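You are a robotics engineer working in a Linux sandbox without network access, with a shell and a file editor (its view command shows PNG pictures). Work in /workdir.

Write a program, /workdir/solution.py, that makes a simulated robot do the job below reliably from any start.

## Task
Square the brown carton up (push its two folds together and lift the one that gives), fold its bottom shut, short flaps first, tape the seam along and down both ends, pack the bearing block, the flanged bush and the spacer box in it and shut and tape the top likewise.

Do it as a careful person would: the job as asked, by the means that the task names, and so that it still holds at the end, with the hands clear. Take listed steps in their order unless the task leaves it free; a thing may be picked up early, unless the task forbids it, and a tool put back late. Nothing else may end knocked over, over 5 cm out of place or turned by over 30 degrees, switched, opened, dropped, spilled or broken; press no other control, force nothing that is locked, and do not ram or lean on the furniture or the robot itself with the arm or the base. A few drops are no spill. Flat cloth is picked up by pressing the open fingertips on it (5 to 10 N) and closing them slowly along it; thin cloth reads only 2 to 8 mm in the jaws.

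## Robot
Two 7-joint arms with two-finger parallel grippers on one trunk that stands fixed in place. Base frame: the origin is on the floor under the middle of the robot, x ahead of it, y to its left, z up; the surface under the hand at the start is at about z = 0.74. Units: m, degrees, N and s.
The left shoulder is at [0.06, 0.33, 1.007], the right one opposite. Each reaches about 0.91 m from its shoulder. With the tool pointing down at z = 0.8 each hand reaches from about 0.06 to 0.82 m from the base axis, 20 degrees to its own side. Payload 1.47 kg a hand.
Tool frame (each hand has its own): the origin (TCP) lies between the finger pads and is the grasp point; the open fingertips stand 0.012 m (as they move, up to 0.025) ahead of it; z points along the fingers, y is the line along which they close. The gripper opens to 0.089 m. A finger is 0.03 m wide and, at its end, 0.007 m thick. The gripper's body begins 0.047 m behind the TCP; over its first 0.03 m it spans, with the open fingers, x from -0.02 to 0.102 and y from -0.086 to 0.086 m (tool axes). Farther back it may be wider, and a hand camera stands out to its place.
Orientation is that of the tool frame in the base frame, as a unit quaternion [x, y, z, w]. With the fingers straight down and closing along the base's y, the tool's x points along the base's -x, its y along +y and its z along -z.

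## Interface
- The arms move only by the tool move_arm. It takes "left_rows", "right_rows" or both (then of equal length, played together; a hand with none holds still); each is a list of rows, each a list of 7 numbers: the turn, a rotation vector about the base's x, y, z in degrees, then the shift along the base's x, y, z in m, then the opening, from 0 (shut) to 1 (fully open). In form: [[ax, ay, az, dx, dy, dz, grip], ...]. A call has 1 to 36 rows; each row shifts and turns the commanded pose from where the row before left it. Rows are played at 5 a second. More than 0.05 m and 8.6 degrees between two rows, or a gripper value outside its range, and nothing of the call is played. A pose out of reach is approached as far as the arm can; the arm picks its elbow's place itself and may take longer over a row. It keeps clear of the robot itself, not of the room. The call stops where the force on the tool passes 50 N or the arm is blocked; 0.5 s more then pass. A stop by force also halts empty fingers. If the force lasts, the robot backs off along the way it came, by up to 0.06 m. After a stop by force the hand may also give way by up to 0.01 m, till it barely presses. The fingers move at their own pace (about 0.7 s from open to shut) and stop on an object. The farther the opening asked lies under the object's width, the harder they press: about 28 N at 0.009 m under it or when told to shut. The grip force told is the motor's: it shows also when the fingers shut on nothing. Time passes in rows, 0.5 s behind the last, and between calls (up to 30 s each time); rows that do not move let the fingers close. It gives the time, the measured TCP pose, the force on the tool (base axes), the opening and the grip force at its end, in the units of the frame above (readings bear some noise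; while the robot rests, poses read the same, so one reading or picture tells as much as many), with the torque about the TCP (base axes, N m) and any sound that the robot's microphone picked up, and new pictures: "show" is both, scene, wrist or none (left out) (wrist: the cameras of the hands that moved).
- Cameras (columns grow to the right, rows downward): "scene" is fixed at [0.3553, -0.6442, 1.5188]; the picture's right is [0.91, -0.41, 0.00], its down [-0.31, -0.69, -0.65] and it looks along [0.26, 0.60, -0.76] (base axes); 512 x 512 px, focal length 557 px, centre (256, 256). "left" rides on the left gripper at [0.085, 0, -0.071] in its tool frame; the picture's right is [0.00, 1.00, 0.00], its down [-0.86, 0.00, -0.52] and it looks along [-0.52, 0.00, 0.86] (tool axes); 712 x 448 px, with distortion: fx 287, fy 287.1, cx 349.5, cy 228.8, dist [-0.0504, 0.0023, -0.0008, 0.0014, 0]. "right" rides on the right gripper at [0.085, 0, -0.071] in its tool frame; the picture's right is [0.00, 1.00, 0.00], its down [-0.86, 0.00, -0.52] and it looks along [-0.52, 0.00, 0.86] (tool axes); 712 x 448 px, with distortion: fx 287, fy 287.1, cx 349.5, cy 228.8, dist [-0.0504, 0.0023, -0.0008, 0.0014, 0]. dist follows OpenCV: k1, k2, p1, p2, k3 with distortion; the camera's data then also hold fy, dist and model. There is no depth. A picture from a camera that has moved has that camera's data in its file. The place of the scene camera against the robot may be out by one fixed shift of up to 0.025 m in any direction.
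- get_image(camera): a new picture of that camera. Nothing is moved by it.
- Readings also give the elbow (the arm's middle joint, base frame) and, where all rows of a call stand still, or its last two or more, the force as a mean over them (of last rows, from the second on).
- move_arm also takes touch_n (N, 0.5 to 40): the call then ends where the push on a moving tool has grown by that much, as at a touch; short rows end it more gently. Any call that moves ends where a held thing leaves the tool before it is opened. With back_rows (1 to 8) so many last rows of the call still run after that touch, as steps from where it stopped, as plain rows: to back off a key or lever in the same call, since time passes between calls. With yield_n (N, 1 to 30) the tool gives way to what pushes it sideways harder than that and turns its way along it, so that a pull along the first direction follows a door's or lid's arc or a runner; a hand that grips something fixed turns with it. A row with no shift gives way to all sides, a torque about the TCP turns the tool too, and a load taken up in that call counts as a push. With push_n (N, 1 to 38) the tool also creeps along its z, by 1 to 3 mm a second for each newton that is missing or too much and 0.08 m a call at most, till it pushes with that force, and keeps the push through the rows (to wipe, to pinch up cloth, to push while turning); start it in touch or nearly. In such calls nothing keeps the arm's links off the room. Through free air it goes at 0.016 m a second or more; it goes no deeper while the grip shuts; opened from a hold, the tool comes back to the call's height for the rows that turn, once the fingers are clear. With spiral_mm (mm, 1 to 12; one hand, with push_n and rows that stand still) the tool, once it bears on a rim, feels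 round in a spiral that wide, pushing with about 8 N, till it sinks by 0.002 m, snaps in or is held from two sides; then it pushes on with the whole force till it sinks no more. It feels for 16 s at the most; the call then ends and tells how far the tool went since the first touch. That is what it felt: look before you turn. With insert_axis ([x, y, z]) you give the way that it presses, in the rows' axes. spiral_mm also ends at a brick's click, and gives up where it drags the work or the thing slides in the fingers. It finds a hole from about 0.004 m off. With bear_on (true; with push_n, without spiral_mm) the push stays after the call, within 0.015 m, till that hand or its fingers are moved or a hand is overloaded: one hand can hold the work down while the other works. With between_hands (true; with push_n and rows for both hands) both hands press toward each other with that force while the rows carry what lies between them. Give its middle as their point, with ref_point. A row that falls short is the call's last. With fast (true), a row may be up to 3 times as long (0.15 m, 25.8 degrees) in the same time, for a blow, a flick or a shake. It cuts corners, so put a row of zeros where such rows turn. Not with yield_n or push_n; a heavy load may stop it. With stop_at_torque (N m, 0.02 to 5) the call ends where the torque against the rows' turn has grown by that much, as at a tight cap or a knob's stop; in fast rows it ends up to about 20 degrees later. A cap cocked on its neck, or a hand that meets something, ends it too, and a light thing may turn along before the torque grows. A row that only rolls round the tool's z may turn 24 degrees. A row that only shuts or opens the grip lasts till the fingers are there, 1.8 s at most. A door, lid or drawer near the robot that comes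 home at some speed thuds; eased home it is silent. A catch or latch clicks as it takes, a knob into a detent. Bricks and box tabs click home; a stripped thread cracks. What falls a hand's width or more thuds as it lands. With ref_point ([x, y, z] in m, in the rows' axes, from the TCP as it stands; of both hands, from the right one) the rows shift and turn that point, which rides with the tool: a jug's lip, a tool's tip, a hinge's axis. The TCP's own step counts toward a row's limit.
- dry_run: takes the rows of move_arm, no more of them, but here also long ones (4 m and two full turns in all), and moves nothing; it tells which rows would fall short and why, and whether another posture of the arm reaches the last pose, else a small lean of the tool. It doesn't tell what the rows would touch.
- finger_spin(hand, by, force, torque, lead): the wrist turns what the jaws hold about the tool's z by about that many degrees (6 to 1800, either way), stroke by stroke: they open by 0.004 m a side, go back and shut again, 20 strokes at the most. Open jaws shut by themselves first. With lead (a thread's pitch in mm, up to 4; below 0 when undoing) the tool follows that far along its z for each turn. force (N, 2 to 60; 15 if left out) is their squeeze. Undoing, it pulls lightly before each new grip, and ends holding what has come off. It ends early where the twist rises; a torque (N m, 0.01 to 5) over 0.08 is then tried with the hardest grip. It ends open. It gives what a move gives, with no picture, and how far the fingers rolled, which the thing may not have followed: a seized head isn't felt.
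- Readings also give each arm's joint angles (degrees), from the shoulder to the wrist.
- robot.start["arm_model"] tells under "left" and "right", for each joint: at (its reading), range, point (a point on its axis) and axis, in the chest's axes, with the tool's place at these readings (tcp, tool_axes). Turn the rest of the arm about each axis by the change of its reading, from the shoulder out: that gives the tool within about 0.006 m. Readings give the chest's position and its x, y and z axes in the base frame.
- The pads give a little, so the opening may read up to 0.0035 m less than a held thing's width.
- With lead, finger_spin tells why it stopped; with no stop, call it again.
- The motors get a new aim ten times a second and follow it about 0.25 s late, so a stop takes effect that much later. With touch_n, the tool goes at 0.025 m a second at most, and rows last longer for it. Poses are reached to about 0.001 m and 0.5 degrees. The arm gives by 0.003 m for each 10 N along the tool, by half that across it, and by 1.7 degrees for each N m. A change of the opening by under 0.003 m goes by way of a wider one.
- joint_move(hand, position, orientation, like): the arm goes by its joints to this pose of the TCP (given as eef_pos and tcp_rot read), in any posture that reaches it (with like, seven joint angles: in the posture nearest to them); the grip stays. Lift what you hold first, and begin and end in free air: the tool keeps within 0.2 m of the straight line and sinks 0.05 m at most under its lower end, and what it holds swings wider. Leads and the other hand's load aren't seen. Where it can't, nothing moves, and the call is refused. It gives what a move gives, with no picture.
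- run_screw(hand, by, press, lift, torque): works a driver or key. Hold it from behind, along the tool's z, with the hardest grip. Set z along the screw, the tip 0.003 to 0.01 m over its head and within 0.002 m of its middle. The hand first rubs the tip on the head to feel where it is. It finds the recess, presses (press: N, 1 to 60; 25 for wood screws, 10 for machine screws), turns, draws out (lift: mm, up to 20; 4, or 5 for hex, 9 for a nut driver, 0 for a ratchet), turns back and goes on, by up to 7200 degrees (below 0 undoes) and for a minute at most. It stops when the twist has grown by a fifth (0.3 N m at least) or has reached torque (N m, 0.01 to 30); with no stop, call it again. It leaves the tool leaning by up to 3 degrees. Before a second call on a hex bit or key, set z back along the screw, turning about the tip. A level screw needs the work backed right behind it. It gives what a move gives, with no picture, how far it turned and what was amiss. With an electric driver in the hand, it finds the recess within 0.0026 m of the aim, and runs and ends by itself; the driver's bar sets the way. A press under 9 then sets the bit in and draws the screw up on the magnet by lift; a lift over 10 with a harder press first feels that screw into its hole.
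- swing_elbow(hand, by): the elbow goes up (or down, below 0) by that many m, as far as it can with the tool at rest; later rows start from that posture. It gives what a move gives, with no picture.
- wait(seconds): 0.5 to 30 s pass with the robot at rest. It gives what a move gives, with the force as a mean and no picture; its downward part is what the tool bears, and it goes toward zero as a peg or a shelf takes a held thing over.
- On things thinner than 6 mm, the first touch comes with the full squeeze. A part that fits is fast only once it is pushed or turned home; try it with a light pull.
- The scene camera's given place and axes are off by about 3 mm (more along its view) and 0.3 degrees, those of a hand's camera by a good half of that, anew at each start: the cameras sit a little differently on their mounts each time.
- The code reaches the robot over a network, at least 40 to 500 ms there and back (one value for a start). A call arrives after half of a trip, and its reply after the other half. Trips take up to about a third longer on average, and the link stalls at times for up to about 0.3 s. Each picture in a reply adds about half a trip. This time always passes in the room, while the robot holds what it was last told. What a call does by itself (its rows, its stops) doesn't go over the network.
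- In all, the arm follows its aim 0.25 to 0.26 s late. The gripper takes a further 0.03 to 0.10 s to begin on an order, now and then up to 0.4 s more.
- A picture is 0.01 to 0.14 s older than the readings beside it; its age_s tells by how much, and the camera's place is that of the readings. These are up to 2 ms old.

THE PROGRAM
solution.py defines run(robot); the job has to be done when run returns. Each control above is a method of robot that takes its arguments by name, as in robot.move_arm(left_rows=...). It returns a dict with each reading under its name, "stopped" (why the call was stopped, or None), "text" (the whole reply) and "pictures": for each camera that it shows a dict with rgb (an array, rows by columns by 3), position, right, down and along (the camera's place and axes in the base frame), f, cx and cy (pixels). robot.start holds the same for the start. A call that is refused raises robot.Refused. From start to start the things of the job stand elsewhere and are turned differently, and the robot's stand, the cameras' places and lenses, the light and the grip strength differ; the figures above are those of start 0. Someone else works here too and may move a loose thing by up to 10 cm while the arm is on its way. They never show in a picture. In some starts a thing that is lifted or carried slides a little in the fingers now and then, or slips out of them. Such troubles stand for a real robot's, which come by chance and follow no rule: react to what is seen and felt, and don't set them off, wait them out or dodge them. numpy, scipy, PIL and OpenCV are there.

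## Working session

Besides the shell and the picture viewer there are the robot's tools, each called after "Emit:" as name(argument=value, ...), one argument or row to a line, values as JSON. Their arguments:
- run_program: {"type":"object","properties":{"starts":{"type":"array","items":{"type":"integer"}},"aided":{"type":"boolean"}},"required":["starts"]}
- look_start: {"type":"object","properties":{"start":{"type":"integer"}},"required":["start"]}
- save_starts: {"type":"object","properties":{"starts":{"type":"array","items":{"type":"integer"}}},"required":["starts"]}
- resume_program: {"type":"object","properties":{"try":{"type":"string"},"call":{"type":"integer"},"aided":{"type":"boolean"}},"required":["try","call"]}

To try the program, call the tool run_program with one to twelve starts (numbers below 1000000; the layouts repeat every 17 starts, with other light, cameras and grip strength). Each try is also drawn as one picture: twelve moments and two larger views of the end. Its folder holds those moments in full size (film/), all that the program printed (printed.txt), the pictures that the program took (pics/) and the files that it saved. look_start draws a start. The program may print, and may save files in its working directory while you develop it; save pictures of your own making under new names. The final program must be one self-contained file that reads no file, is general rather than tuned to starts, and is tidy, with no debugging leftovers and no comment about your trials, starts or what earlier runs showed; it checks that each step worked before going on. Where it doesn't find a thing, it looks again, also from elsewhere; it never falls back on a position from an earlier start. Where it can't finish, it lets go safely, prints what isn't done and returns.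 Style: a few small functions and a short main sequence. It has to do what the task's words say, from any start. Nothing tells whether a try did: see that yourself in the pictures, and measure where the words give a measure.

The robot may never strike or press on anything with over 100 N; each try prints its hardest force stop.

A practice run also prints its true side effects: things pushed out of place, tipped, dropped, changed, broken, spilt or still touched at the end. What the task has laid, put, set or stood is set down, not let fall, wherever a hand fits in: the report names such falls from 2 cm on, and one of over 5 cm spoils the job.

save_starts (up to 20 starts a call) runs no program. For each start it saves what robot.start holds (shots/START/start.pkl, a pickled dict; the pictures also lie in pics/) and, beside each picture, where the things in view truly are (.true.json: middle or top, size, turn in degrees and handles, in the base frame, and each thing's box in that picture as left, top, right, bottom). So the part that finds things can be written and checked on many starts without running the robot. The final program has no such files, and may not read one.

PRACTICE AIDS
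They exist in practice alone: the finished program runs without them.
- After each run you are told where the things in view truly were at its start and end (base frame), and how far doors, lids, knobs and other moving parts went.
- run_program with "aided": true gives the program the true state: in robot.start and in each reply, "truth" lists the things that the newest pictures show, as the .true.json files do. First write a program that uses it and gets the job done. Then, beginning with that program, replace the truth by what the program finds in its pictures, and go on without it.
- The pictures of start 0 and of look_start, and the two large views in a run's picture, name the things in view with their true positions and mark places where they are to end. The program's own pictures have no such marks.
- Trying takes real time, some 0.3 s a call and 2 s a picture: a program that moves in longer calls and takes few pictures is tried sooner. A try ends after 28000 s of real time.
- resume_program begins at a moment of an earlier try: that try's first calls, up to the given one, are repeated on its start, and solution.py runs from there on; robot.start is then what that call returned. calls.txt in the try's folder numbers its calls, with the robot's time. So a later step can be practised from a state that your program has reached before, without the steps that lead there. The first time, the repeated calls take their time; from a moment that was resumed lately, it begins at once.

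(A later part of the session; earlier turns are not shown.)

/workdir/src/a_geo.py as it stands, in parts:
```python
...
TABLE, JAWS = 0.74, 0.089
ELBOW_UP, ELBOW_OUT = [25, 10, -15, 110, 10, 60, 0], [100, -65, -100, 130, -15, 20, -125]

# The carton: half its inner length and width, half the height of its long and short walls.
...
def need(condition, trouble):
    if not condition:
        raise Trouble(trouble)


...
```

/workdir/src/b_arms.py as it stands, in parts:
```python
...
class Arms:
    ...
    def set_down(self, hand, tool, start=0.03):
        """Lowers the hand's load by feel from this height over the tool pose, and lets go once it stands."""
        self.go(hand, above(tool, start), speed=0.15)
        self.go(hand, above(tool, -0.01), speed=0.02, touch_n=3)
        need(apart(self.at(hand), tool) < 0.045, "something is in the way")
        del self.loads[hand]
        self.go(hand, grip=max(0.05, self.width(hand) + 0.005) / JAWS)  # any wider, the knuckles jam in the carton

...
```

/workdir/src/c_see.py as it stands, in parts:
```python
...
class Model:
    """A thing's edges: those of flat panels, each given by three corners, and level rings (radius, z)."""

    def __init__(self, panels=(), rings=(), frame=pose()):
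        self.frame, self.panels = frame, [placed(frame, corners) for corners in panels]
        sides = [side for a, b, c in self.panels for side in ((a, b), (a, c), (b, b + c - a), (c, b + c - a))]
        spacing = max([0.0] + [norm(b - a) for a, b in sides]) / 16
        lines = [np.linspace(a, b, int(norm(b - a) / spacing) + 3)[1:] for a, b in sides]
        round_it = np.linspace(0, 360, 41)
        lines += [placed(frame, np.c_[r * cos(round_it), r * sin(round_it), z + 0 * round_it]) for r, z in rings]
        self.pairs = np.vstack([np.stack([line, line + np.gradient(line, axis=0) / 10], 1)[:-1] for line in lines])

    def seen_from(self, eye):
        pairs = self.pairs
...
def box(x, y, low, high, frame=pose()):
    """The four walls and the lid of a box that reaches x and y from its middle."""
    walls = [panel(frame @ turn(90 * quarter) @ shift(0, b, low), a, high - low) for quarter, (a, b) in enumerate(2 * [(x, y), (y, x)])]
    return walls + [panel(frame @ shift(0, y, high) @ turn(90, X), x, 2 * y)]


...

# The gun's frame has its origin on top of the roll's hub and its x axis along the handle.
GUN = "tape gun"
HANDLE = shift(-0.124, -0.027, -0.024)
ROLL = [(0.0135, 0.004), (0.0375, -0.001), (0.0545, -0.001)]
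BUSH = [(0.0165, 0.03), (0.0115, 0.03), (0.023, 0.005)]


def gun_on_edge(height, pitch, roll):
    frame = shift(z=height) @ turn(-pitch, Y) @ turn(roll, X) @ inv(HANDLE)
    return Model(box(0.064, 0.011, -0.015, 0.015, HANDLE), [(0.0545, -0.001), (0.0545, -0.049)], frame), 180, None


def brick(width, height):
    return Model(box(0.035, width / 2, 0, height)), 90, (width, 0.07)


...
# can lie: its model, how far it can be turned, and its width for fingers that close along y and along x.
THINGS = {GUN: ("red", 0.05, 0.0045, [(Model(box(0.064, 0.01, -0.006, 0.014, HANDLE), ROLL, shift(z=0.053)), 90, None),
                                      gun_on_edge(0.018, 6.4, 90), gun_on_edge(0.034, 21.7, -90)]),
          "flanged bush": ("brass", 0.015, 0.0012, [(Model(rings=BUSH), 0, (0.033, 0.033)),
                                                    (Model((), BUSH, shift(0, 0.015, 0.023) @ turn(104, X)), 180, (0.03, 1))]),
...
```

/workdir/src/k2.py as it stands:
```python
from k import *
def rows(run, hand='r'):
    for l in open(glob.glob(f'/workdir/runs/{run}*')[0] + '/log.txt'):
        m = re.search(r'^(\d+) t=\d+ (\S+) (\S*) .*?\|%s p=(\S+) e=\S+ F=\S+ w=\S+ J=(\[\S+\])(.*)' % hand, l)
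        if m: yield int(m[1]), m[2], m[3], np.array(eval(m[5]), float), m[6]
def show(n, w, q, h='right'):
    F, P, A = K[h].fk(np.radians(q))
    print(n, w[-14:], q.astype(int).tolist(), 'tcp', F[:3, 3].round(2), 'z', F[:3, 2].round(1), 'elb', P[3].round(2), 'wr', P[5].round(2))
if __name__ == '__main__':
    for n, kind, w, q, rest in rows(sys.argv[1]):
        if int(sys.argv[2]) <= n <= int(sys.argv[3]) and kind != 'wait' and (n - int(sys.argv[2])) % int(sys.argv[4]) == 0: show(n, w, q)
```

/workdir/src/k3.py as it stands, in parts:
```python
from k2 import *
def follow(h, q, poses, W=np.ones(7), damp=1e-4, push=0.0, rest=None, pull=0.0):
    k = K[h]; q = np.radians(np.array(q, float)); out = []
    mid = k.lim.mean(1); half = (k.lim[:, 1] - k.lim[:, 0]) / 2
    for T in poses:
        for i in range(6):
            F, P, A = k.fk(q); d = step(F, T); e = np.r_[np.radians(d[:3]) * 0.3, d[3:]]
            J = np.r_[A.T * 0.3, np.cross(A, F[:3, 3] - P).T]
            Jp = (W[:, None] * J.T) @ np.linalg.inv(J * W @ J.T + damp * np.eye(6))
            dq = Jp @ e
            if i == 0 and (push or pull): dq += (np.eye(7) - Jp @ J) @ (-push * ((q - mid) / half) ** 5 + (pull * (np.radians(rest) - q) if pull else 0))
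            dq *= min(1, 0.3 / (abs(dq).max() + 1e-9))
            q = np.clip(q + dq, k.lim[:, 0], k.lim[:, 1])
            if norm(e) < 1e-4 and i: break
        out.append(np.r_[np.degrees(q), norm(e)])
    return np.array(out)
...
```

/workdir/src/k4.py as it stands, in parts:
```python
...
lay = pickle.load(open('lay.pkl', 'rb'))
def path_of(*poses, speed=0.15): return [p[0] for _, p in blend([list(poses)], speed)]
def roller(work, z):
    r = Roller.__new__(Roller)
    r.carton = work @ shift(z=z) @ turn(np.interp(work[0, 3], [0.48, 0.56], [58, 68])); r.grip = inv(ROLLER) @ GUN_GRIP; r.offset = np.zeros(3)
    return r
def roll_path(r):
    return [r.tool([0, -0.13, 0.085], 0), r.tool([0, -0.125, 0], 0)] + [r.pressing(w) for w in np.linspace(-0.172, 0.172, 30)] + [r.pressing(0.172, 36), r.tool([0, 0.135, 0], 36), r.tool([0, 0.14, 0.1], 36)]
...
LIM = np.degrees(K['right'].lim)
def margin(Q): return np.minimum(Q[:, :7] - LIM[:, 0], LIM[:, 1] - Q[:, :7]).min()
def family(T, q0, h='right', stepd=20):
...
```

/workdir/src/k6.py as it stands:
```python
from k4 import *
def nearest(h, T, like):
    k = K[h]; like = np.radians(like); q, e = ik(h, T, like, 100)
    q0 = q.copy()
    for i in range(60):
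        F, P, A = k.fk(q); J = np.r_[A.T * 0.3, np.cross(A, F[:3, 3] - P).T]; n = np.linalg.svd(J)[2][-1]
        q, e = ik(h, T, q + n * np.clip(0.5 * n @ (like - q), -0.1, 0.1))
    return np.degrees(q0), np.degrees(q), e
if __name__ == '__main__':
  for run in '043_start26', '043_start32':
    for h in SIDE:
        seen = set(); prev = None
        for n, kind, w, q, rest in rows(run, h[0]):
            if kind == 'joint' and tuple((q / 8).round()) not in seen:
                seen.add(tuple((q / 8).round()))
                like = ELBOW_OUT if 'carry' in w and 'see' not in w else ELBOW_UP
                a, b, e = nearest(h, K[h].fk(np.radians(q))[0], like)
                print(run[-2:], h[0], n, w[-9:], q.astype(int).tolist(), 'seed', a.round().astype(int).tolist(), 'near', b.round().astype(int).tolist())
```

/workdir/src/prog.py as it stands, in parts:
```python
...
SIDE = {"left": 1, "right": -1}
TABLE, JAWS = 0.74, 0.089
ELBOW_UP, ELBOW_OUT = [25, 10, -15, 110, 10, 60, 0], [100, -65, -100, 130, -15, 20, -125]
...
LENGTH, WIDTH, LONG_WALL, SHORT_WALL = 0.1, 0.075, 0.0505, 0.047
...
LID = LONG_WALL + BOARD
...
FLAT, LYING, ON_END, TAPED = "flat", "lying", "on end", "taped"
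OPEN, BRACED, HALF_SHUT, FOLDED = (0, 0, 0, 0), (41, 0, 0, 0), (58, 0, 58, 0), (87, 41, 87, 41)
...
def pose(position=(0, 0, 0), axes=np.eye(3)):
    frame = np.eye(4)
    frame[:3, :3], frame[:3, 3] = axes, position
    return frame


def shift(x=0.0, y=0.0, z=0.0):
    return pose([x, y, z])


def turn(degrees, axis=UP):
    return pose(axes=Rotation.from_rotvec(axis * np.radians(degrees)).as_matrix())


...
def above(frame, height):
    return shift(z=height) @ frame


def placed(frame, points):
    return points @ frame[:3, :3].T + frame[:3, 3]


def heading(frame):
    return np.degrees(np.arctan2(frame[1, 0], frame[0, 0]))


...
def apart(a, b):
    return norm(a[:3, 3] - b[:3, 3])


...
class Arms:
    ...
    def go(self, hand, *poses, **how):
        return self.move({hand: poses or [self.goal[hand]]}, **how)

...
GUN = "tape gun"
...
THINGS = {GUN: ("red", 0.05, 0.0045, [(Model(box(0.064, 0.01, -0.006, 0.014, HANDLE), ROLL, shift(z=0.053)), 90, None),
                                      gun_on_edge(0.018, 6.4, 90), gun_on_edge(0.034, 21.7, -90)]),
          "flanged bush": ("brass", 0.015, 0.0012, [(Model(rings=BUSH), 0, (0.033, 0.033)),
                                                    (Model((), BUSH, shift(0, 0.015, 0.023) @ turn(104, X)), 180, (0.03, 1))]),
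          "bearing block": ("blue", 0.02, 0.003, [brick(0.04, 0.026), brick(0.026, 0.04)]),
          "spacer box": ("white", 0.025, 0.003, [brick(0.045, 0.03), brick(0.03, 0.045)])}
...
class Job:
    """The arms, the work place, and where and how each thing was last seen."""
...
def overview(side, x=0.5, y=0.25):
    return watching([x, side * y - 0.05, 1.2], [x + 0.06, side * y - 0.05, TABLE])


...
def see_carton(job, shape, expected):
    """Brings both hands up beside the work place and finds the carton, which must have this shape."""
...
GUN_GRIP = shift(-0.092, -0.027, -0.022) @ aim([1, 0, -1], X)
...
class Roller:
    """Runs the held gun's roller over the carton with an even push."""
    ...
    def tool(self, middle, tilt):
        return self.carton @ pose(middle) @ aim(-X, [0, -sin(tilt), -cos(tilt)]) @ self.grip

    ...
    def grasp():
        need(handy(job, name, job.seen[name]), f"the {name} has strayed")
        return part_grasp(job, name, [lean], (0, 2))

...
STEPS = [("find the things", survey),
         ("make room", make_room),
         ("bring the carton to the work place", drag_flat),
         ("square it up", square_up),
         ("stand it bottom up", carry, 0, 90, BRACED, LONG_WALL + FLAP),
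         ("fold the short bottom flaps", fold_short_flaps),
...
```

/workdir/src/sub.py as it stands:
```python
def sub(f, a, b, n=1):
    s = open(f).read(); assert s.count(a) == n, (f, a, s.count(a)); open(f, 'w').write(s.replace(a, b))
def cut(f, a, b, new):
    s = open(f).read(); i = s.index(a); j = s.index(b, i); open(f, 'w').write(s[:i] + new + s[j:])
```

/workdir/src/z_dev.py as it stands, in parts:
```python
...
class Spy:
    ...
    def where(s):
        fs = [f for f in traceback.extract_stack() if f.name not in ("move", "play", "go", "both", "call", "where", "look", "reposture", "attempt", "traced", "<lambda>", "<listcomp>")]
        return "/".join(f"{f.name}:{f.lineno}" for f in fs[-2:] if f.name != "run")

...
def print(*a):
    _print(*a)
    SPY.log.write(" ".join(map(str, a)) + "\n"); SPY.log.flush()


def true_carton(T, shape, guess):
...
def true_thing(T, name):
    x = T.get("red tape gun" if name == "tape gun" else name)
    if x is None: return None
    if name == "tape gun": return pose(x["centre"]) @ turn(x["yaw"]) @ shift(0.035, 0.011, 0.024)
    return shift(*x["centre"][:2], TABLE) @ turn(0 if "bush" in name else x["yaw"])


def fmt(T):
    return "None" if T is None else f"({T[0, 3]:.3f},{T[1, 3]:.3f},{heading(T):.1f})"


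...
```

```bash
cd /workdir/src && nproc && cat > mc.py <<'E'
"""kinematic Monte Carlo of the real steps: mc.py N [stages] [verbose]"""
import off, traceback, collections, multiprocessing, os
from k6 import *
class Fake(Arms):
    def __init__(s, rng):
        s.q = {h: np.degrees(K[h].q0) for h in SIDE}; s.rng = rng; s.events = []; s.trace = []
        s.goal = {h: s.at(h) for h in SIDE}; s.grip = dict.fromkeys(SIDE, 1.0); s.loads = {}; s.heard = []; s.w = 0.03
    def at(s, h): return K[h].fk(np.radians(s.q[h]))[0]
    def force(s, h): return np.array([0, 0, 16.5])
    def width(s, h): return s.w
    def look(s, *hands): return list(hands)
    def where(s): return '/'.join(f'{f.name}:{f.lineno}' for f in [f for f in traceback.extract_stack() if f.filename == '<string>' and f.name not in ('move', 'go', 'both', '<lambda>')][:2])
    def play(s, hands, path, options):
        for i, h in enumerate(hands):
            Q = follow(h, s.q[h], [p[i] for p in path]); s.q[h] = Q[-1, :7]; s.goal[h] = path[-1][i]
            low = min(K[h].fk(np.radians(q[:7]))[1][3:, 2].min() for q in Q[::3])
            s.trace.append((s.where(), h, Q))
            if Q[:, 7].max() > 0.004 or low < 0.83:
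                j = Q[:, 7].argmax(); m = np.minimum(Q[j, :7] - LIM[:, 0], LIM[:, 1] - Q[j, :7])
                s.events.append((s.where(), h[0], 'low' if low < 0.83 else f'J{m.argmin() + 1}' if m.min() < 1 else 'far', 'end' if Q[-1, 7] > 0.004 else 'mid'))
    def reposture(s, h, tool, posture=ELBOW_UP):
        a, b, e = nearest(h, tool, posture)
        if e > 0.002: s.events.append((s.where(), h[0], 'refused', ''))
        spread = min(1, abs(b - posture).max() / 40)
        fam = np.radians(b); F, P, A = K[h].fk(fam); n = np.linalg.svd(np.r_[A.T * 0.3, np.cross(A, F[:3, 3] - P).T])[2][-1]; n *= np.sign(n[0])
        old = s.q[h]
        s.q[h] = np.degrees(ik(h, tool, fam + n * np.radians(s.rng.uniform(-40, -10) if posture == ELBOW_UP else s.rng.uniform(-15, 15) * spread))[0]); s.goal[h] = tool
        s.trace.append((s.where() + ' JOINT', h, np.c_[np.linspace(old, s.q[h], 10), np.zeros(10)]))
def one(seed, stages=range(1, 20)):
    rng = np.random.default_rng(seed); key = sorted(lay)[seed % len(lay)]; T, work = lay[key]
    job = Job.__new__(Job); job.arms = arms = Fake(rng); job.gun_home = job.shape = None
    job.seen = {n: true_thing(T, n) for n in THINGS}; job.widths = {n: THINGS[n][3][0][2] for n in THINGS}
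    if seed >= len(lay): job.seen[GUN] = shift(*rng.uniform(-0.05, 0.05, 2)) @ job.seen[GUN] @ turn(rng.uniform(-15, 15))
    job.work = work = shift(work[0, 3] + rng.normal(0, 0.003), np.clip(job.seen[GUN][1, 3] + 0.39, 0, 0.06), TABLE)
    off.need = lambda *a: None
    off.find_carton = lambda v, shape, guess, wide: true_carton(T, 'flat', None)[0] if job.shape is None and shape == FLAT else guess @ shift(*rng.normal(0, 0.003, 2)) @ turn(rng.normal(0, 1.5))
    def fnd(views, name): arms.w = job.widths[name][0] if job.widths[name] else 0.022; return job.seen[name], job.widths[name]
    off.find = fnd; off.gun_in_hand = lambda v, e: e @ turn(rng.normal(0, 2), Y)
    def roll(s, *st):
        s.arms.go('right', *map(s.pressing, np.linspace(s.way, st[-1], 12)), speed=0.1); s.way = st[-1]; return 1
    Roller.roll = roll
    for i in stages:
        if i in (8, 19) and i - 1 not in stages: see_carton(job, FOLDED, roller(work, 0.1255 if i == 8 else LID).carton)
        arms.events.append(i); STEPS[i][1](job, *STEPS[i][2:])
    ev, out = arms.events, []
    for e in ev:
        if isinstance(e, int): st = e
        elif not out or out[-1][0] != st or out[-1][2] != e[1]: out.append((st, *e))
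    return out, arms.trace, job
def job_(a): return one(*a)[0]
if __name__ == '__main__':
    N = int(sys.argv[1]); stages = eval(sys.argv[2]) if len(sys.argv) > 2 else range(1, 20)
    C = collections.defaultdict(list)
    with multiprocessing.Pool(os.cpu_count()) as p:
        for seed, out in enumerate(p.map(job_, [(s, stages) for s in range(N)])):
            for e in out: C[e].append(seed)
    for e, s in sorted(C.items()): print(*e, len(s), s[:6])
E
export OMP_NUM_THREADS=1 OPENBLAS_NUM_THREADS=1; time python3 mc.py 48
```

```text
2multiprocessing.pool.RemoteTraceback: 
"""
Traceback (most recent call last):
  File "/workdir/src/mc.py", line 50, in job_
    def job_(a): return one(*a)[0]
                        ~~~^^^^
  File "/workdir/src/mc.py", line 44, in one
    arms.events.append(i); STEPS[i][1](job, *STEPS[i][2:])
                           ~~~~~~~~~~~^^^^^^^^^^^^^^^^^^^^
  File "<string>", line 550, in make_room
  File "<string>", line 530, in park
  File "<string>", line 504, in pick
off.Trouble: the bearing block could not be gripped
"""

The above exception was the direct cause of the following exception:

Traceback (most recent call last):
  File "/workdir/src/mc.py", line 55, in <module>
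    for seed, out in enumerate(p.map(job_, [(s, stages) for s in range(N)])):
                               ~~~~~^^^^^^^^^^^^^^^^^^^^^^^^^^^^^^^^^^^^^^^
off.Trouble: the bearing block could not be gripped

real	1m25.868s
user	2m1.672s
sys	0m0.364s
```

```bash
cd /workdir/src && which gcc cc tcc clang; python3 - <<'E'
from sub import *
sub('mc.py', "def one(seed", """_pick = off.pick
def pick_(job, hand, name, grasp):
    def g():
        r = grasp(); job.arms.w = r[1]; return r
    return _pick(job, hand, name, g)
off.pick = pick_
def one(seed""")
E
export OMP_NUM_THREADS=1 OPENBLAS_NUM_THREADS=1; time python3 mc.py 64
```

```text
1 make_room:550/park:542 l far end 1 [4]
2 drag_flat:557/see_carton:470 r J2 end 8 [9, 14, 25, 30, 41, 46]
2 drag_flat:557/see_carton:470 r J7 end 56 [0, 1, 2, 3, 4, 5]
3 square_up:604 l J7 mid 3 [0, 27, 31]
7 fold_long_flaps:692/crease:664 l far end 1 [21]
8 tape:800 l J7 end 8 [5, 12, 13, 21, 32, 33]
8 tape:800 l J7 mid 21 [0, 1, 3, 11, 16, 17]
8 tape:806 r J5 end 5 [6, 30, 36, 54, 56]
8 tape:806 r J5 mid 1 [10]
8 tape:807/__init__:717 r J1 end 2 [22, 45]
8 tape:807/__init__:717 r J4 end 1 [62]
8 tape:807/__init__:717 r J5 end 4 [11, 43, 52, 59]
8 tape:807/__init__:717 r J5 mid 1 [46]
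8 tape:807/__init__:717 r far end 29 [2, 3, 4, 5, 7, 12]
8 tape:807/__init__:717 r far mid 1 [41]
8 tape:809 l J7 end 3 [5, 21, 53]
8 tape:812 r J1 end 1 [14]
8 tape:812 r J3 end 1 [19]
8 tape:812 r J7 mid 10 [1, 17, 23, 31, 32, 33]
8 tape:812 r far mid 2 [5, 21]
8 tape:812 r low end 1 [53]
8 tape:814 r J3 end 1 [8]
8 tape:818/see_carton:470 r far mid 1 [60]
10 carry:630/see_carton:470 l far mid 1 [60]
11 carry:630/see_carton:470 l far mid 1 [54]
19 tape:800 l J7 end 14 [3, 5, 6, 11, 15, 21]
19 tape:800 l J7 mid 26 [0, 1, 4, 7, 13, 17]
19 tape:801 l J7 mid 1 [40]
19 tape:804/pick:490 r far mid 1 [60]
19 tape:806 r J5 end 1 [6]
19 tape:807/__init__:717 r J1 end 4 [24, 29, 40, 61]
19 tape:807/__init__:717 r J1 mid 1 [9]
19 tape:807/__init__:717 r J5 end 7 [3, 27, 28, 36, 38, 43]
19 tape:807/__init__:717 r J5 mid 3 [14, 46, 62]
19 tape:807/__init__:717 r far end 28 [2, 4, 5, 7, 10, 11]
19 tape:807/__init__:717 r far mid 1 [41]
19 tape:812 r J3 end 1 [19]
19 tape:812 r J7 mid 4 [1, 17, 31, 57]
19 tape:815/set_down:204 r J1 mid 1 [8]
19 tape:815/set_down:204 r J2 mid 1 [30]which: no gcc in (/usr/local/sbin:/usr/local/bin:/usr/sbin:/usr/bin:/sbin:/bin)
which: no cc in (/usr/local/sbin:/usr/local/bin:/usr/sbin:/usr/bin:/sbin:/bin)
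which: no tcc in (/usr/local/sbin:/usr/local/bin:/usr/sbin:/usr/bin:/sbin:/bin)
which: no clang in (/usr/local/sbin:/usr/local/bin:/usr/sbin:/usr/bin:/sbin:/bin)

real	2m14.097s
user	4m18.197s
sys	0m0.665s
```

```bash
cd /workdir/src && python3 - <<'E'
from sub import *
cut('k3.py', "def follow", "if __name__", '''def follow(h, q, poses):
    k = K[h]; q = np.radians(np.array(q, float)); out = []
    for T in poses:
        for i in range(25):
            F, P, A = k.fk(q); R = T[:3, :3] @ F[:3, :3].T
            e = np.array([(R[2, 1] - R[1, 2]) * .15, (R[0, 2] - R[2, 0]) * .15, (R[1, 0] - R[0, 1]) * .15, *(T[:3, 3] - F[:3, 3])])
            if e @ e < 1e-7: break
            r = F[:3, 3] - P
            J = np.vstack([A.T * 0.3, A[:, 1] * r[:, 2] - A[:, 2] * r[:, 1], A[:, 2] * r[:, 0] - A[:, 0] * r[:, 2], A[:, 0] * r[:, 1] - A[:, 1] * r[:, 0]])
            dq = J.T @ np.linalg.solve(J @ J.T + 1e-4 * np.eye(6), e)
            dq *= min(1, 0.3 / (abs(dq).max() + 1e-9))
            q = np.clip(q + dq, k.lim[:, 0], k.lim[:, 1])
        out.append([*np.degrees(q), norm(e)])
    return np.array(out)
''')
sub('mc.py', "    for i in stages:", "    for h, side in SIDE.items(): arms.reposture(h, overview(side))\n    for i in stages:")
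E
cat > t11.py <<'E'
from mc import *
for seed in 2,4,5:
    out, tr, job = one(seed, [8]); print(out)
    for w, h, Q in tr:
        if h == 'right' and re.search('498|806|717', w) or '800' in w: print(w, Q[-1].round(3).tolist()[7:], Q[-1, :7].round())
E
python3 t11.py
```

```text
[(8, 'tape:807/__init__:717', 'r', 'far', 'end')]
tape:800 [0.0] [-42. -28.  74. 129.  35.  33. 171.]
tape:804/pick:498 [0.0] [  -9.   38.   -9.  106.  131.   12. -133.]
tape:806 [0.0] [  11.   38.  -26.   99.  150.   -5. -125.]
tape:807/__init__:717 [0.058] [  1.  76. 129.  29.  90. -83. -35.]
[(8, 'tape:807/__init__:717', 'r', 'far', 'end')]
tape:800 [0.0] [-41. -28.  74. 130.  37.  33. 169.]
tape:804/pick:498 [0.0] [  20.   27.  -33.  131.  128.   31. -136.]
tape:806 [0.0] [  50.   34.  -54.  120.  169.   -1. -129.]
tape:807/__init__:717 [0.053] [  4.  72. 129.  19.  90. -84. -39.]
[(8, 'tape:800', 'l', 'J7', 'mid'), (8, 'tape:807/__init__:717', 'r', 'far', 'end')]
tape:800 [0.0] [-58. -16.  89. 123.  22.  29. 175.]
tape:804/pick:498 [0.0] [ -21.   36.   -7.  110.  100.   29. -126.]
tape:806 [0.0] [   6.   35.  -25.  104.  143.   -0. -123.]
tape:807/__init__:717 [0.089] [ -4.  79. 130.  37.  90. -81. -31.]
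```

```bash
cd /workdir/src && cat > k7.py <<'E'
from k6 import *
import multiprocessing
TAP = [-3, 27, 22, 80, 33, 50, 110]
def case(seed):
    rng = np.random.default_rng(seed); T, work = lay[sorted(lay)[seed % len(lay)]]
    gun = shift(*rng.uniform(-0.06, 0.06, 2)) @ true_thing(T, GUN) @ turn(rng.uniform(-20, 20))
    work = shift(work[0, 3], np.clip(gun[1, 3] + 0.39, 0, 0.06), TABLE)
    return roller(work, [LID, 0.1255][seed // len(lay) % 2]), gun
def run_(q, *poses):
    Q = follow('right', q, path_of(*poses)); return Q[-1, :7], Q
def bad(Q): return Q[:, 7].max() > 0.004
def trial(a):
    seed, mode = a
    r, gun = case(seed); tool = gun @ GUN_GRIP; P = roll_path(r); ready = P[0]
    q0 = nearest('right', ready, TAP)[1]
    hover = above(tool, 0.11); high = above(hover, (ready[2, 3] - hover[2, 3]) / 2)
    via = {0: [], 1: [above(tool, 0.055) @ turn(-30 - heading(gun), tool[2, :3])], 2: [high]}[mode]
    q1, A = run_(q0, ready, high, hover, tool)
    q2, B = run_(q1, tool, above(tool, 0.055), *via, ready)
    q3, C = run_(q2, *P)
    q4, D = run_(q3, P[-1], above(tool, 0.3), tool)
    return [bad(A), bad(B), bad(C), bad(D), margin(A), margin(B), margin(C), margin(D), abs(q2 - q0).max(), *q1, *q4, *gun[:2, 3], heading(gun)]
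if __name__ == '__main__':
    with multiprocessing.Pool(2) as p:
        for mode in 0, 1, 2:
            R = np.array(p.map(trial, [(s, mode) for s in range(96)]))
            print(mode, 'bad', R[:, :4].sum(0), 'margins', np.percentile(R[:, 4:8], 10, axis=0).round(), 'drift', np.percentile(R[:, 8], [50, 90, 100]).round())
    for r in R[:14]: print(r[:4], r[8:23].round().astype(int), r[23:].round(2))
    print(R[R[:, :4].any(1)][:, [0, 1, 2, 3, 23, 24, 25]])
E
export OMP_NUM_THREADS=1 OPENBLAS_NUM_THREADS=1; time python3 k7.py
```

```text
0 bad [ 0.  6. 11.  4.] margins [23. 15.  0.  2.] drift [ 10.  62. 167.]
1 bad [ 0. 71. 72. 53.] margins [23.  0.  0.  0.] drift [148. 156. 180.]
2 bad [0. 1. 1. 0.] margins [23. 25. 12. 16.] drift [  2.   7. 131.]
[0. 0. 0. 0.] [   1  -48   32   12  116   84   29 -130   89  -52 -124  123   19    2  -88] [ 0.65 -0.58 14.64]
[0. 0. 0. 0.] [   1  -42   52   36  108   12  -14  -50   -8   44    1   96  105   12 -118] [ 0.82 -0.4   9.77]
[0. 0. 0. 0.] [   2  -52   41   31  107   99    6 -135    1   40  -31  111  111   36 -121] [ 0.72 -0.55  4.57]
[0. 0. 0. 0.] [   2  -29   26    3  125  120   22 -144   26   41  -56  129  123   48 -123] [ 0.65 -0.52  2.05]
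[0. 0. 0. 0.] [   1  -47   39   35  113   75   14 -125   18   43  -43  113  105   53 -125] [ 0.72 -0.39 29.05]
[0. 0. 0. 0.] [   1  -62   52   50  109   58   -6 -108   11   46  -41  107  111   44 -116] [ 0.75 -0.5  10.61]
[0. 0. 0. 0.] [   2  -24   16    3  140  107   32 -148   87  -48 -120  151  -12  -15  -63] [ 0.58 -0.37 25.76]
[0. 0. 0. 0.] [   4  -35   32   13  115  123   14 -146    2   33  -27  119  121   29 -129] [ 0.7  -0.52  0.03]
[0. 0. 0. 0.] [   7 -113  -42  126  163   -6  -48   47   -6   10   12  149 -150   26  163] [  0.58  -0.29 -10.25]
[0. 0. 0. 0.] [   1  -45   32    1  115   70   46 -133   73  -66 -116  120  -28   24  -69] [ 0.59 -0.55 31.13]
[0. 0. 0. 0.] [   3  -37   33   26  116  110   12 -144   24   38  -41  121  116   42 -125] [ 0.71 -0.38 18.14]
[0. 0. 0. 0.] [   2  -41   35   30  116   99   13 -138   25   40  -45  120  113   48 -125] [ 0.71 -0.38 22.06]
[0. 0. 0. 0.] [   1  -69   34   53  135 -140   32  127 -138  -49  122  145  -24  -43   59] [  0.65  -0.47 -24.43]
[0. 0. 0. 0.] [   2  -16   22   -4  131  134   22 -151   97  -55 -115  143   28  -36  -78] [ 0.64 -0.46  1.44]
[[  0.      1.      1.      0.      0.683  -0.567 -25.565]]
real	0m26.242s
user	0m48.811s
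sys	0m0.125s
```

```bash
cd /workdir/src && cat > k8.py <<'E'
from k7 import *
GP = np.array([[x, y, z] for x, y in [(0.125, -0.075), (0.125, -0.03), (0.04, 0.04), (0, 0.055), (-0.04, 0.04), (-0.19, -0.027), (-0.05, -0.06)] for z in (0, -0.053)])
def clear(poses, T, r):
    pts = np.vstack([placed(p @ inv(GUN_GRIP), GP) for p in poses])
    c = placed(inv(r.carton), pts); dc = np.maximum.reduce([abs(c[:, 0]) - WIDTH, abs(c[:, 1]) - LENGTH, c[:, 2] - LID]).min()
    L = T['leaflet']; l = placed(inv(pose(L['centre']) @ turn(L['yaw'] + 90)), pts); sz = L['size']
    dl = np.maximum.reduce([-(l[:, 0] - 0.38 * l[:, 2]) - 0.03, abs(l[:, 1]) - sz[0] / 2, l[:, 2] - 0.135]).min()
    return pts[:, 2].min() - TABLE, dc, dl
def trial(a):
    seed, H, moved = a
    rng = np.random.default_rng(seed + 999)
    r, gun = case(seed); tool = gun @ GUN_GRIP; P = roll_path(r); ready = P[0]
    q0 = nearest('right', ready, TAP)[1]
    first = (shift(*rng.uniform(-0.07, 0.07, 2)) @ gun @ turn(rng.uniform(-25, 25)) if moved else gun) @ GUN_GRIP
    q1, A = run_(q0, ready, above(first, H), above(first, 0.11), above(tool, 0.11), tool)
    q2, B = run_(q1, tool, above(tool, H), ready)
    q3, C = run_(q0, *P)
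    q4, D = run_(q3, P[-1], above(tool, 0.3), tool)
    dev = max(apart(K['right'].fk(np.radians(q))[0] @ inv(r.grip), ready @ inv(r.grip)) for q in np.linspace(q2, q0, 7))
    return [bad(A), bad(B), bad(C), bad(D), margin(A), margin(B), margin(C), margin(D), abs(q2 - q0).max(), dev, *clear(path_of(above(tool, H), ready), lay[sorted(lay)[seed % len(lay)]][0], r)]
if __name__ == '__main__':
    print(lay[0][0].get('leaflet'), [k for k in lay if 'leaflet' not in lay[k][0]])
    with multiprocessing.Pool(2) as p:
        for H in 0.11, 0.2, 0.3:
          for moved in 0, 1:
            R = np.array(p.map(trial, [(s, H, moved) for s in range(128)]))
            print(H, moved, 'bad', R[:, :4].sum(0), 'margins', np.percentile(R[:, 4:8], 5, axis=0).round(), 'drift', np.percentile(R[:, 8], [50, 80, 90, 95, 100]).round(), 'dev', np.percentile(R[:, 9], [50, 80, 90, 95, 100]).round(3), 'clear', R[:, 10:].min(0))
E
export OMP_NUM_THREADS=1 OPENBLAS_NUM_THREADS=1; time python3 k8.py
```

```text
{'name': 'leaflet', 'centre': [0.864, -0.205, 0.873], 'size': [0.42, 0.193, 0.265], 'yaw': -86.0, 'tilt': 0, 'foot_top_z': [0.74, 1.005], 't': 22.4, 'n': 8} []
0.11 0 bad [0. 3. 0. 0.] margins [14. 11.  1. 15.] drift [  2.   5.   9.  11. 157.] dev [0.    0.    0.001 0.001 0.608] clear [ 0.059  0.013 -0.004]
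0.11 1 bad [ 1. 24.  0.  0.] margins [ 2.  0.  1. 15.] drift [ 10.  50. 146. 150. 161.] dev [0.001 0.02  0.495 0.582 0.645] clear [ 0.059  0.013 -0.004]
0.2 0 bad [0. 0. 0. 0.] margins [19. 22.  1. 15.] drift [ 2.  5.  7.  9. 14.] dev [0.    0.    0.001 0.001 0.002] clear [0.089 0.013 0.005]
0.2 1 bad [ 1. 27.  0.  0.] margins [ 5.  0.  1. 15.] drift [ 13. 131. 150. 157. 204.] dev [0.002 0.445 0.595 0.83  1.045] clear [0.089 0.013 0.005]
0.3 0 bad [0. 2. 0. 0.] margins [18. 15.  1. 15.] drift [  2.   6.   8.  10. 163.] dev [0.    0.    0.001 0.001 0.997] clear [0.109 0.013 0.019]
0.3 1 bad [ 3. 29.  0.  0.] margins [ 4.  0.  1. 15.] drift [ 15. 132. 149. 159. 178.] dev [0.002 0.38  0.585 0.665 1.089] clear [0.109 0.013 0.019]
real	0m44.261s
user	1m26.563s
sys	0m0.134s
```

```bash
cd /workdir/src && sed -i 's/^TAP = .*/TAP = [-10, 28, 32, 81, 27, 48, 113]/' k7.py && sed -i 's/above(first, 0.11), above(tool, 0.11), tool)/above(first, 0.11), above(first, H), above(tool, H), tool)/; s/for H in 0.11, 0.2, 0.3/for H in 0.2, 0.25, 0.3, 0.35/; s/for moved in 0, 1/for moved in 1,/; s/^    print(lay.*//' k8.py && export OMP_NUM_THREADS=1 OPENBLAS_NUM_THREADS=1; time python3 k8.py; python3 - <<'E'
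from k7 import *
for x,y,z in (0.49,0,LID),(0.49,0,0.1255),(0.49,0.05,LID),(0.56,0.06,LID),(0.56,0.06,0.1255),(0.61,0,LID),(0.61,0.05,0.1255),(0.56,0.12,LID):
    P=roll_path(roller(shift(x,y,TABLE),z)); a,b,e=nearest('right',P[0],TAP)
    s=f'{x} {y} {z:.2f} seed {a.round().astype(int).tolist()} near {b.round().astype(int).tolist()} J1->margin'
    for q in family(P[0], b, stepd=15):
        if -35<q[0]<25 and abs(q[1])<50 and q[5]>0:
            Q=run_(q,*P)[1]; s+=f' {q[0]:.0f}:{"X" if bad(Q) else int(margin(Q))}'
    print(s.replace(', ',','))
E
```

```text
0.2 1 bad [ 2.  0.  0. 13.] margins [12. 16. 15.  0.] drift [ 11.  19.  27.  55. 126.] dev [0.001 0.004 0.009 0.032 0.348] clear [0.089 0.013 0.005]
0.25 1 bad [ 2.  5.  0. 13.] margins [12. 12. 15.  0.] drift [  9.  16.  25.  71. 177.] dev [0.001 0.003 0.009 0.19  1.08 ] clear [0.101 0.013 0.011]
0.3 1 bad [ 3.  3.  0. 13.] margins [13. 15. 15.  0.] drift [  9.  17.  22.  33. 145.] dev [0.001 0.004 0.007 0.015 0.405] clear [0.109 0.013 0.019]
0.35 1 bad [ 3.  4.  0. 13.] margins [13. 15. 15.  0.] drift [  8.  17.  21.  48. 188.] dev [0.001 0.004 0.006 0.023 0.823] clear [0.115 0.013 0.025]
0.49 0 0.05 seed [-18,6,36,108,42,39,111] near [-14,6,31,108,43,39,110] J1->margin 17:0 7:5 -4:14 -14:22 -24:29 -34:33
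0.49 0 0.13 seed [-18,4,34,99,37,48,118] near [-14,4,30,99,38,48,118] J1->margin 17:0 7:5 -3:14 -14:23 -24:31 -34:36
0.49 0.05 0.05 seed [-11,10,36,106,37,34,118] near [-10,10,34,106,37,34,118] J1->margin 20:0 10:0 0:0 -10:5 -19:15 -28:23
0.56 0.06 0.05 seed [-3,32,31,76,23,46,120] near [-2,32,31,76,23,46,120] J1->margin 19:0 12:0 5:0 -2:2 -9:21 -14:41 -19:X -22:X
0.56 0.06 0.13 seed [0,32,30,64,19,56,127] near [0,32,29,64,20,56,126] J1->margin 20:0 13:0 6:0 -0:14 -6:31 -11:42 -15:X -18:X
0.61 0 0.05 seed [-5,41,29,62,21,55,117] near [-4,40,28,62,21,55,117] J1->margin 20:14 14:21 7:29 1:31 -4:32 -10:33 -14:X -18:X
0.61 0.05 0.13 seed [8,53,27,29,12,71,130] near [8,52,25,28,14,71,130] J1->margin
0.56 0.12 0.05 seed [5,37,29,69,18,45,127] near [6,37,28,69,19,45,127] J1->margin 19:X 13:X 6:X 1:X -5:X -9:X -12:X
real	0m34.069s
user	1m5.417s
sys	0m0.115s
```

```bash
cd /workdir/src && sed -i 's/^TAP = .*/TAP = [-3, 27, 22, 80, 33, 50, 110]/' k7.py && export OMP_NUM_THREADS=1 OPENBLAS_NUM_THREADS=1; cat > k9.py <<'E'
from k7 import *
def trial(a):
    seed, mode = a
    rng = np.random.default_rng(seed + 999)
    r, gun = case(seed); tool = gun @ GUN_GRIP; P = roll_path(r); ready = P[0]
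    q0 = nearest('right', ready, np.array(TAP) + rng.uniform(-1, 1) * np.array([-9, 1, 12, 0, -7, -3, 3]))[1]
    q3, C = run_(q0, *P)
    via = {0: [], 1: [r.tool([0, 0, 0.11], 0)], 2: [r.tool([0, 0, 0.11], 0), r.tool([0, -0.1, 0.11], 0)], 3: [r.tool([0, 0.14, 0.12], 0)], 4: [pose([0.5, -0.25, 1.12], P[-1][:3, :3])]}[mode]
    q4, D = run_(q3, P[-1], *via, above(tool, 0.25), tool)
    return [bad(C), bad(D), margin(C), margin(D)]
if __name__ == '__main__':
    with multiprocessing.Pool(2) as p:
        for mode in range(5):
            R = np.array(p.map(trial, [(s, mode) for s in range(256)]))
            print(mode, 'bad', R[:, :2].sum(0), 'margins', np.percentile(R[:, 2:], [2, 10], axis=0).round().T.tolist(), np.flatnonzero(R[:, 1])[:10])
E
python3 k9.py
```

```text
0 bad [0. 8.] margins [[0.0, 10.0], [0.0, 13.0]] [  0  64  75  79  97 128 160 239]
1 bad [ 0. 11.] margins [[0.0, 10.0], [0.0, 15.0]] [  0  34  64  75  76  79  97 128 160 173]
2 bad [ 0. 16.] margins [[0.0, 10.0], [0.0, 15.0]] [  0  34  35  64  66  75  76  79  97 128]
3 bad [ 0. 11.] margins [[0.0, 10.0], [0.0, 15.0]] [  0  34  64  75  76  79  97 128 160 173]
4 bad [0. 8.] margins [[0.0, 10.0], [0.0, 13.0]] [  0  64  75  79  97 128 160 239]
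```

```bash
cd /workdir/src && python3 - <<'E' | sed 's/  */ /g'
from k7 import *
for seed in 0,64,75,79,97,1,2:
    rng = np.random.default_rng(seed + 999)
    r, gun = case(seed); tool = gun @ GUN_GRIP; P = roll_path(r); ready = P[0]
    q0 = nearest('right', ready, np.array(TAP) + rng.uniform(-1, 1) * np.array([-9, 1, 12, 0, -7, -3, 3]))[1]
    q3, C = run_(q0, *P)
    q4, D = run_(q3, P[-1], above(tool, 0.25)); q5,E=run_(q4, above(tool,.25), tool)
    print(seed, fmt(gun), q0.round(), q3.round(), D[len(D)//2,:7].round(), q4.round(), q5.round(), bad(D), bad(E))
E
```

```text
0 (0.646,-0.576,14.6) [ -8. 28. 29. 81. 29. 49. 112.] [ 20. -10. 52. 121. 126. -28. 32.] [ 73. -49. -45. 136. 127. -39. -86.] [ 105. -90. -50. 80. 91. -85. -175.] [ 88. -100. -83. 97. 90. -54. -175.] True True
64 (0.683,-0.546,15.6) [-11. 28. 33. 81. 26. 48. 114.] [-28. 19. 114. 126. 95. -51. 52.] [-75. 75. 131. 138. 95. -69. -65.] [ -70. 87. 127. 76. 90. -82. -175.] [ -85. 97. 95. 94. 90. -51. -175.] True True
75 (0.720,-0.425,24.6) [-12. 29. 34. 81. 26. 48. 114.] [-27. 20. 114. 126. 95. -52. 52.] [-69. 68. 125. 131. 95. -62. -71.] [ -59. 85. 124. 76. 92. -79. -175.] [ -74. 94. 92. 95. 90. -47. -175.] True True
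79 (0.717,-0.590,26.9) [-10. 28. 31. 81. 28. 49. 113.] [ 20. -10. 52. 121. 126. -28. 32.] [ 86. -55. -57. 127. 124. -42. -98.] [ 130. -78. -45. 21. 90. -87. -175.] [ 127. -101. -52. 27. 90. -72. -175.] True True
97 (0.841,-0.460,24.8) [ -7. 36. 31. 69. 22. 52. 116.] [-31. 16. 111. 123. 97. -44. 47.] [-63. 62. 114. 115. 99. -55. -79.] [ -33. 76. 125. 21. 91. -77. -175.] [ -37. 99. 119. 28. 91. -59. -175.] True True
1 (0.822,-0.398,9.8) [ -1. 35. 21. 68. 29. 54. 113.] [ -6. -33. 64. 140. 54. 6. 113.] [ 16. -14. 1. 139. 40. 8. 18.] [ 7. 18. -19. 102. 51. 25. -60.] [ -7. 44. -1. 96. 105. 13. -118.] False False
2 (0.724,-0.548,4.6) [ -5. 27. 25. 81. 32. 50. 111.] [ -5. -43. 65. 142. 62. 13. 112.] [ 8. -33. 1. 154. 40. 16. 19.] [ 17. 12. -49. 112. 63. 35. -78.] [ 3. 41. -34. 111. 112. 38. -120.] False False
```

```bash
cd /workdir/src && cp -r ../src /tmp/src_043 && python3 - <<'E'
from sub import *
sub('a_geo.py', '''ELBOW_UP, ELBOW_OUT = [25, 10, -15, 110, 10, 60, 0], [100, -65, -100, 130, -15, 20, -125]
''', '''
# Postures of an arm, as joint angles, from which the moves that follow stay within the joints' ranges.
ELBOW_UP = [25, 10, -15, 110, 10, 60, 0]
ELBOW_OUT = [100, -65, -100, 130, -15, 20, -125]
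CAMERA_UNDER = [5, 26, 11, 80, 39, 53, 107]
''')
sub('b_arms.py', '''        self.go(hand, above(tool, -0.01), speed=0.02, touch_n=3)
        need(apart(self.at(hand), tool) < 0.045, "something is in the way")
''', '''        stands = self.go(hand, above(tool, -0.012), speed=0.02, touch_n=3)
        need(stands and apart(self.at(hand), tool) < 0.045, "a thing could not be set down")
''')
# seeing
sub('c_see.py', '''    """A thing's edges: those of flat panels, each given by three corners, and level rings (radius, z)."""

    def __init__(self, panels=(), rings=(), frame=pose()):
        self.frame, self.panels = frame, [placed(frame, corners) for corners in panels]
''', '''    """A thing's edges: those of flat panels, each given by three corners, and of rings (radius, z) in a frame."""

    def __init__(self, panels=(), rings=(), frame=pose(), arc=(0, 360)):
        self.panels = [placed(frame, corners) for corners in panels]
''')
sub('c_see.py', "np.linspace(0, 360, 41)", "np.linspace(*arc, 41)")
cut('c_see.py', "# The gun's frame has", "def brick", '''# The gun's frame has its origin on top of the roll's hub and its x axis along the handle.
GUN, HUB = "tape gun", shift(z=0.053)
HANDLE = shift(-0.124, -0.027, -0.024)
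ROLL = [(0.0135, 0.004), (0.0375, -0.001), (0.0545, -0.001)]
GUN_FLAT = Model(box(0.064, 0.01, -0.006, 0.014, HANDLE), ROLL, HUB)
GUN_ON_EDGE = Model(box(0.064, 0.011, -0.015, 0.015, HANDLE), [(0.0545, -0.001), (0.0545, -0.049)],
                    shift(-0.124, -0.027, 0.018) @ turn(-6.4, Y) @ turn(90, X) @ inv(HANDLE), (0, 180))
BUSH = [(0.0165, 0.03), (0.0115, 0.03), (0.023, 0.005)]


''')
cut('c_see.py', "THINGS = {GUN", '''          "flanged bush"''', '''THINGS = {GUN: ("red", 0.05, 0.0045, [(GUN_FLAT, 90, (0.022, 1)), (GUN_ON_EDGE, 90, (0.03, 1))]),
''')
E
grep -n "def find(views" -A14 c_see.py
```

```text
182:def find(views, name):
183-    """A thing's place and its widths: the best fit at any patch of its colour."""
184-    colour, height, area, ways = THINGS[name]
185-    best, found = 0.35, None
186-    for view in views:
187-        for outline in view.outlines(colour, height, area / 3, area * 2.5):
188-            (x, y), _ = cv2.minEnclosingCircle(outline)
189-            for model, twist, widths in ways if 0.28 < x < 0.95 and abs(y) < 0.75 else ():
190-                score, place = model.fit([view], shift(x, y, TABLE), 0.017, twist, 0.004)
191-                if score > best:
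192-                    best, found = score, (place @ model.frame if name == GUN else place, widths)
193-    return found
194-
195-
196-def gun_in_hand(view, expected):
```

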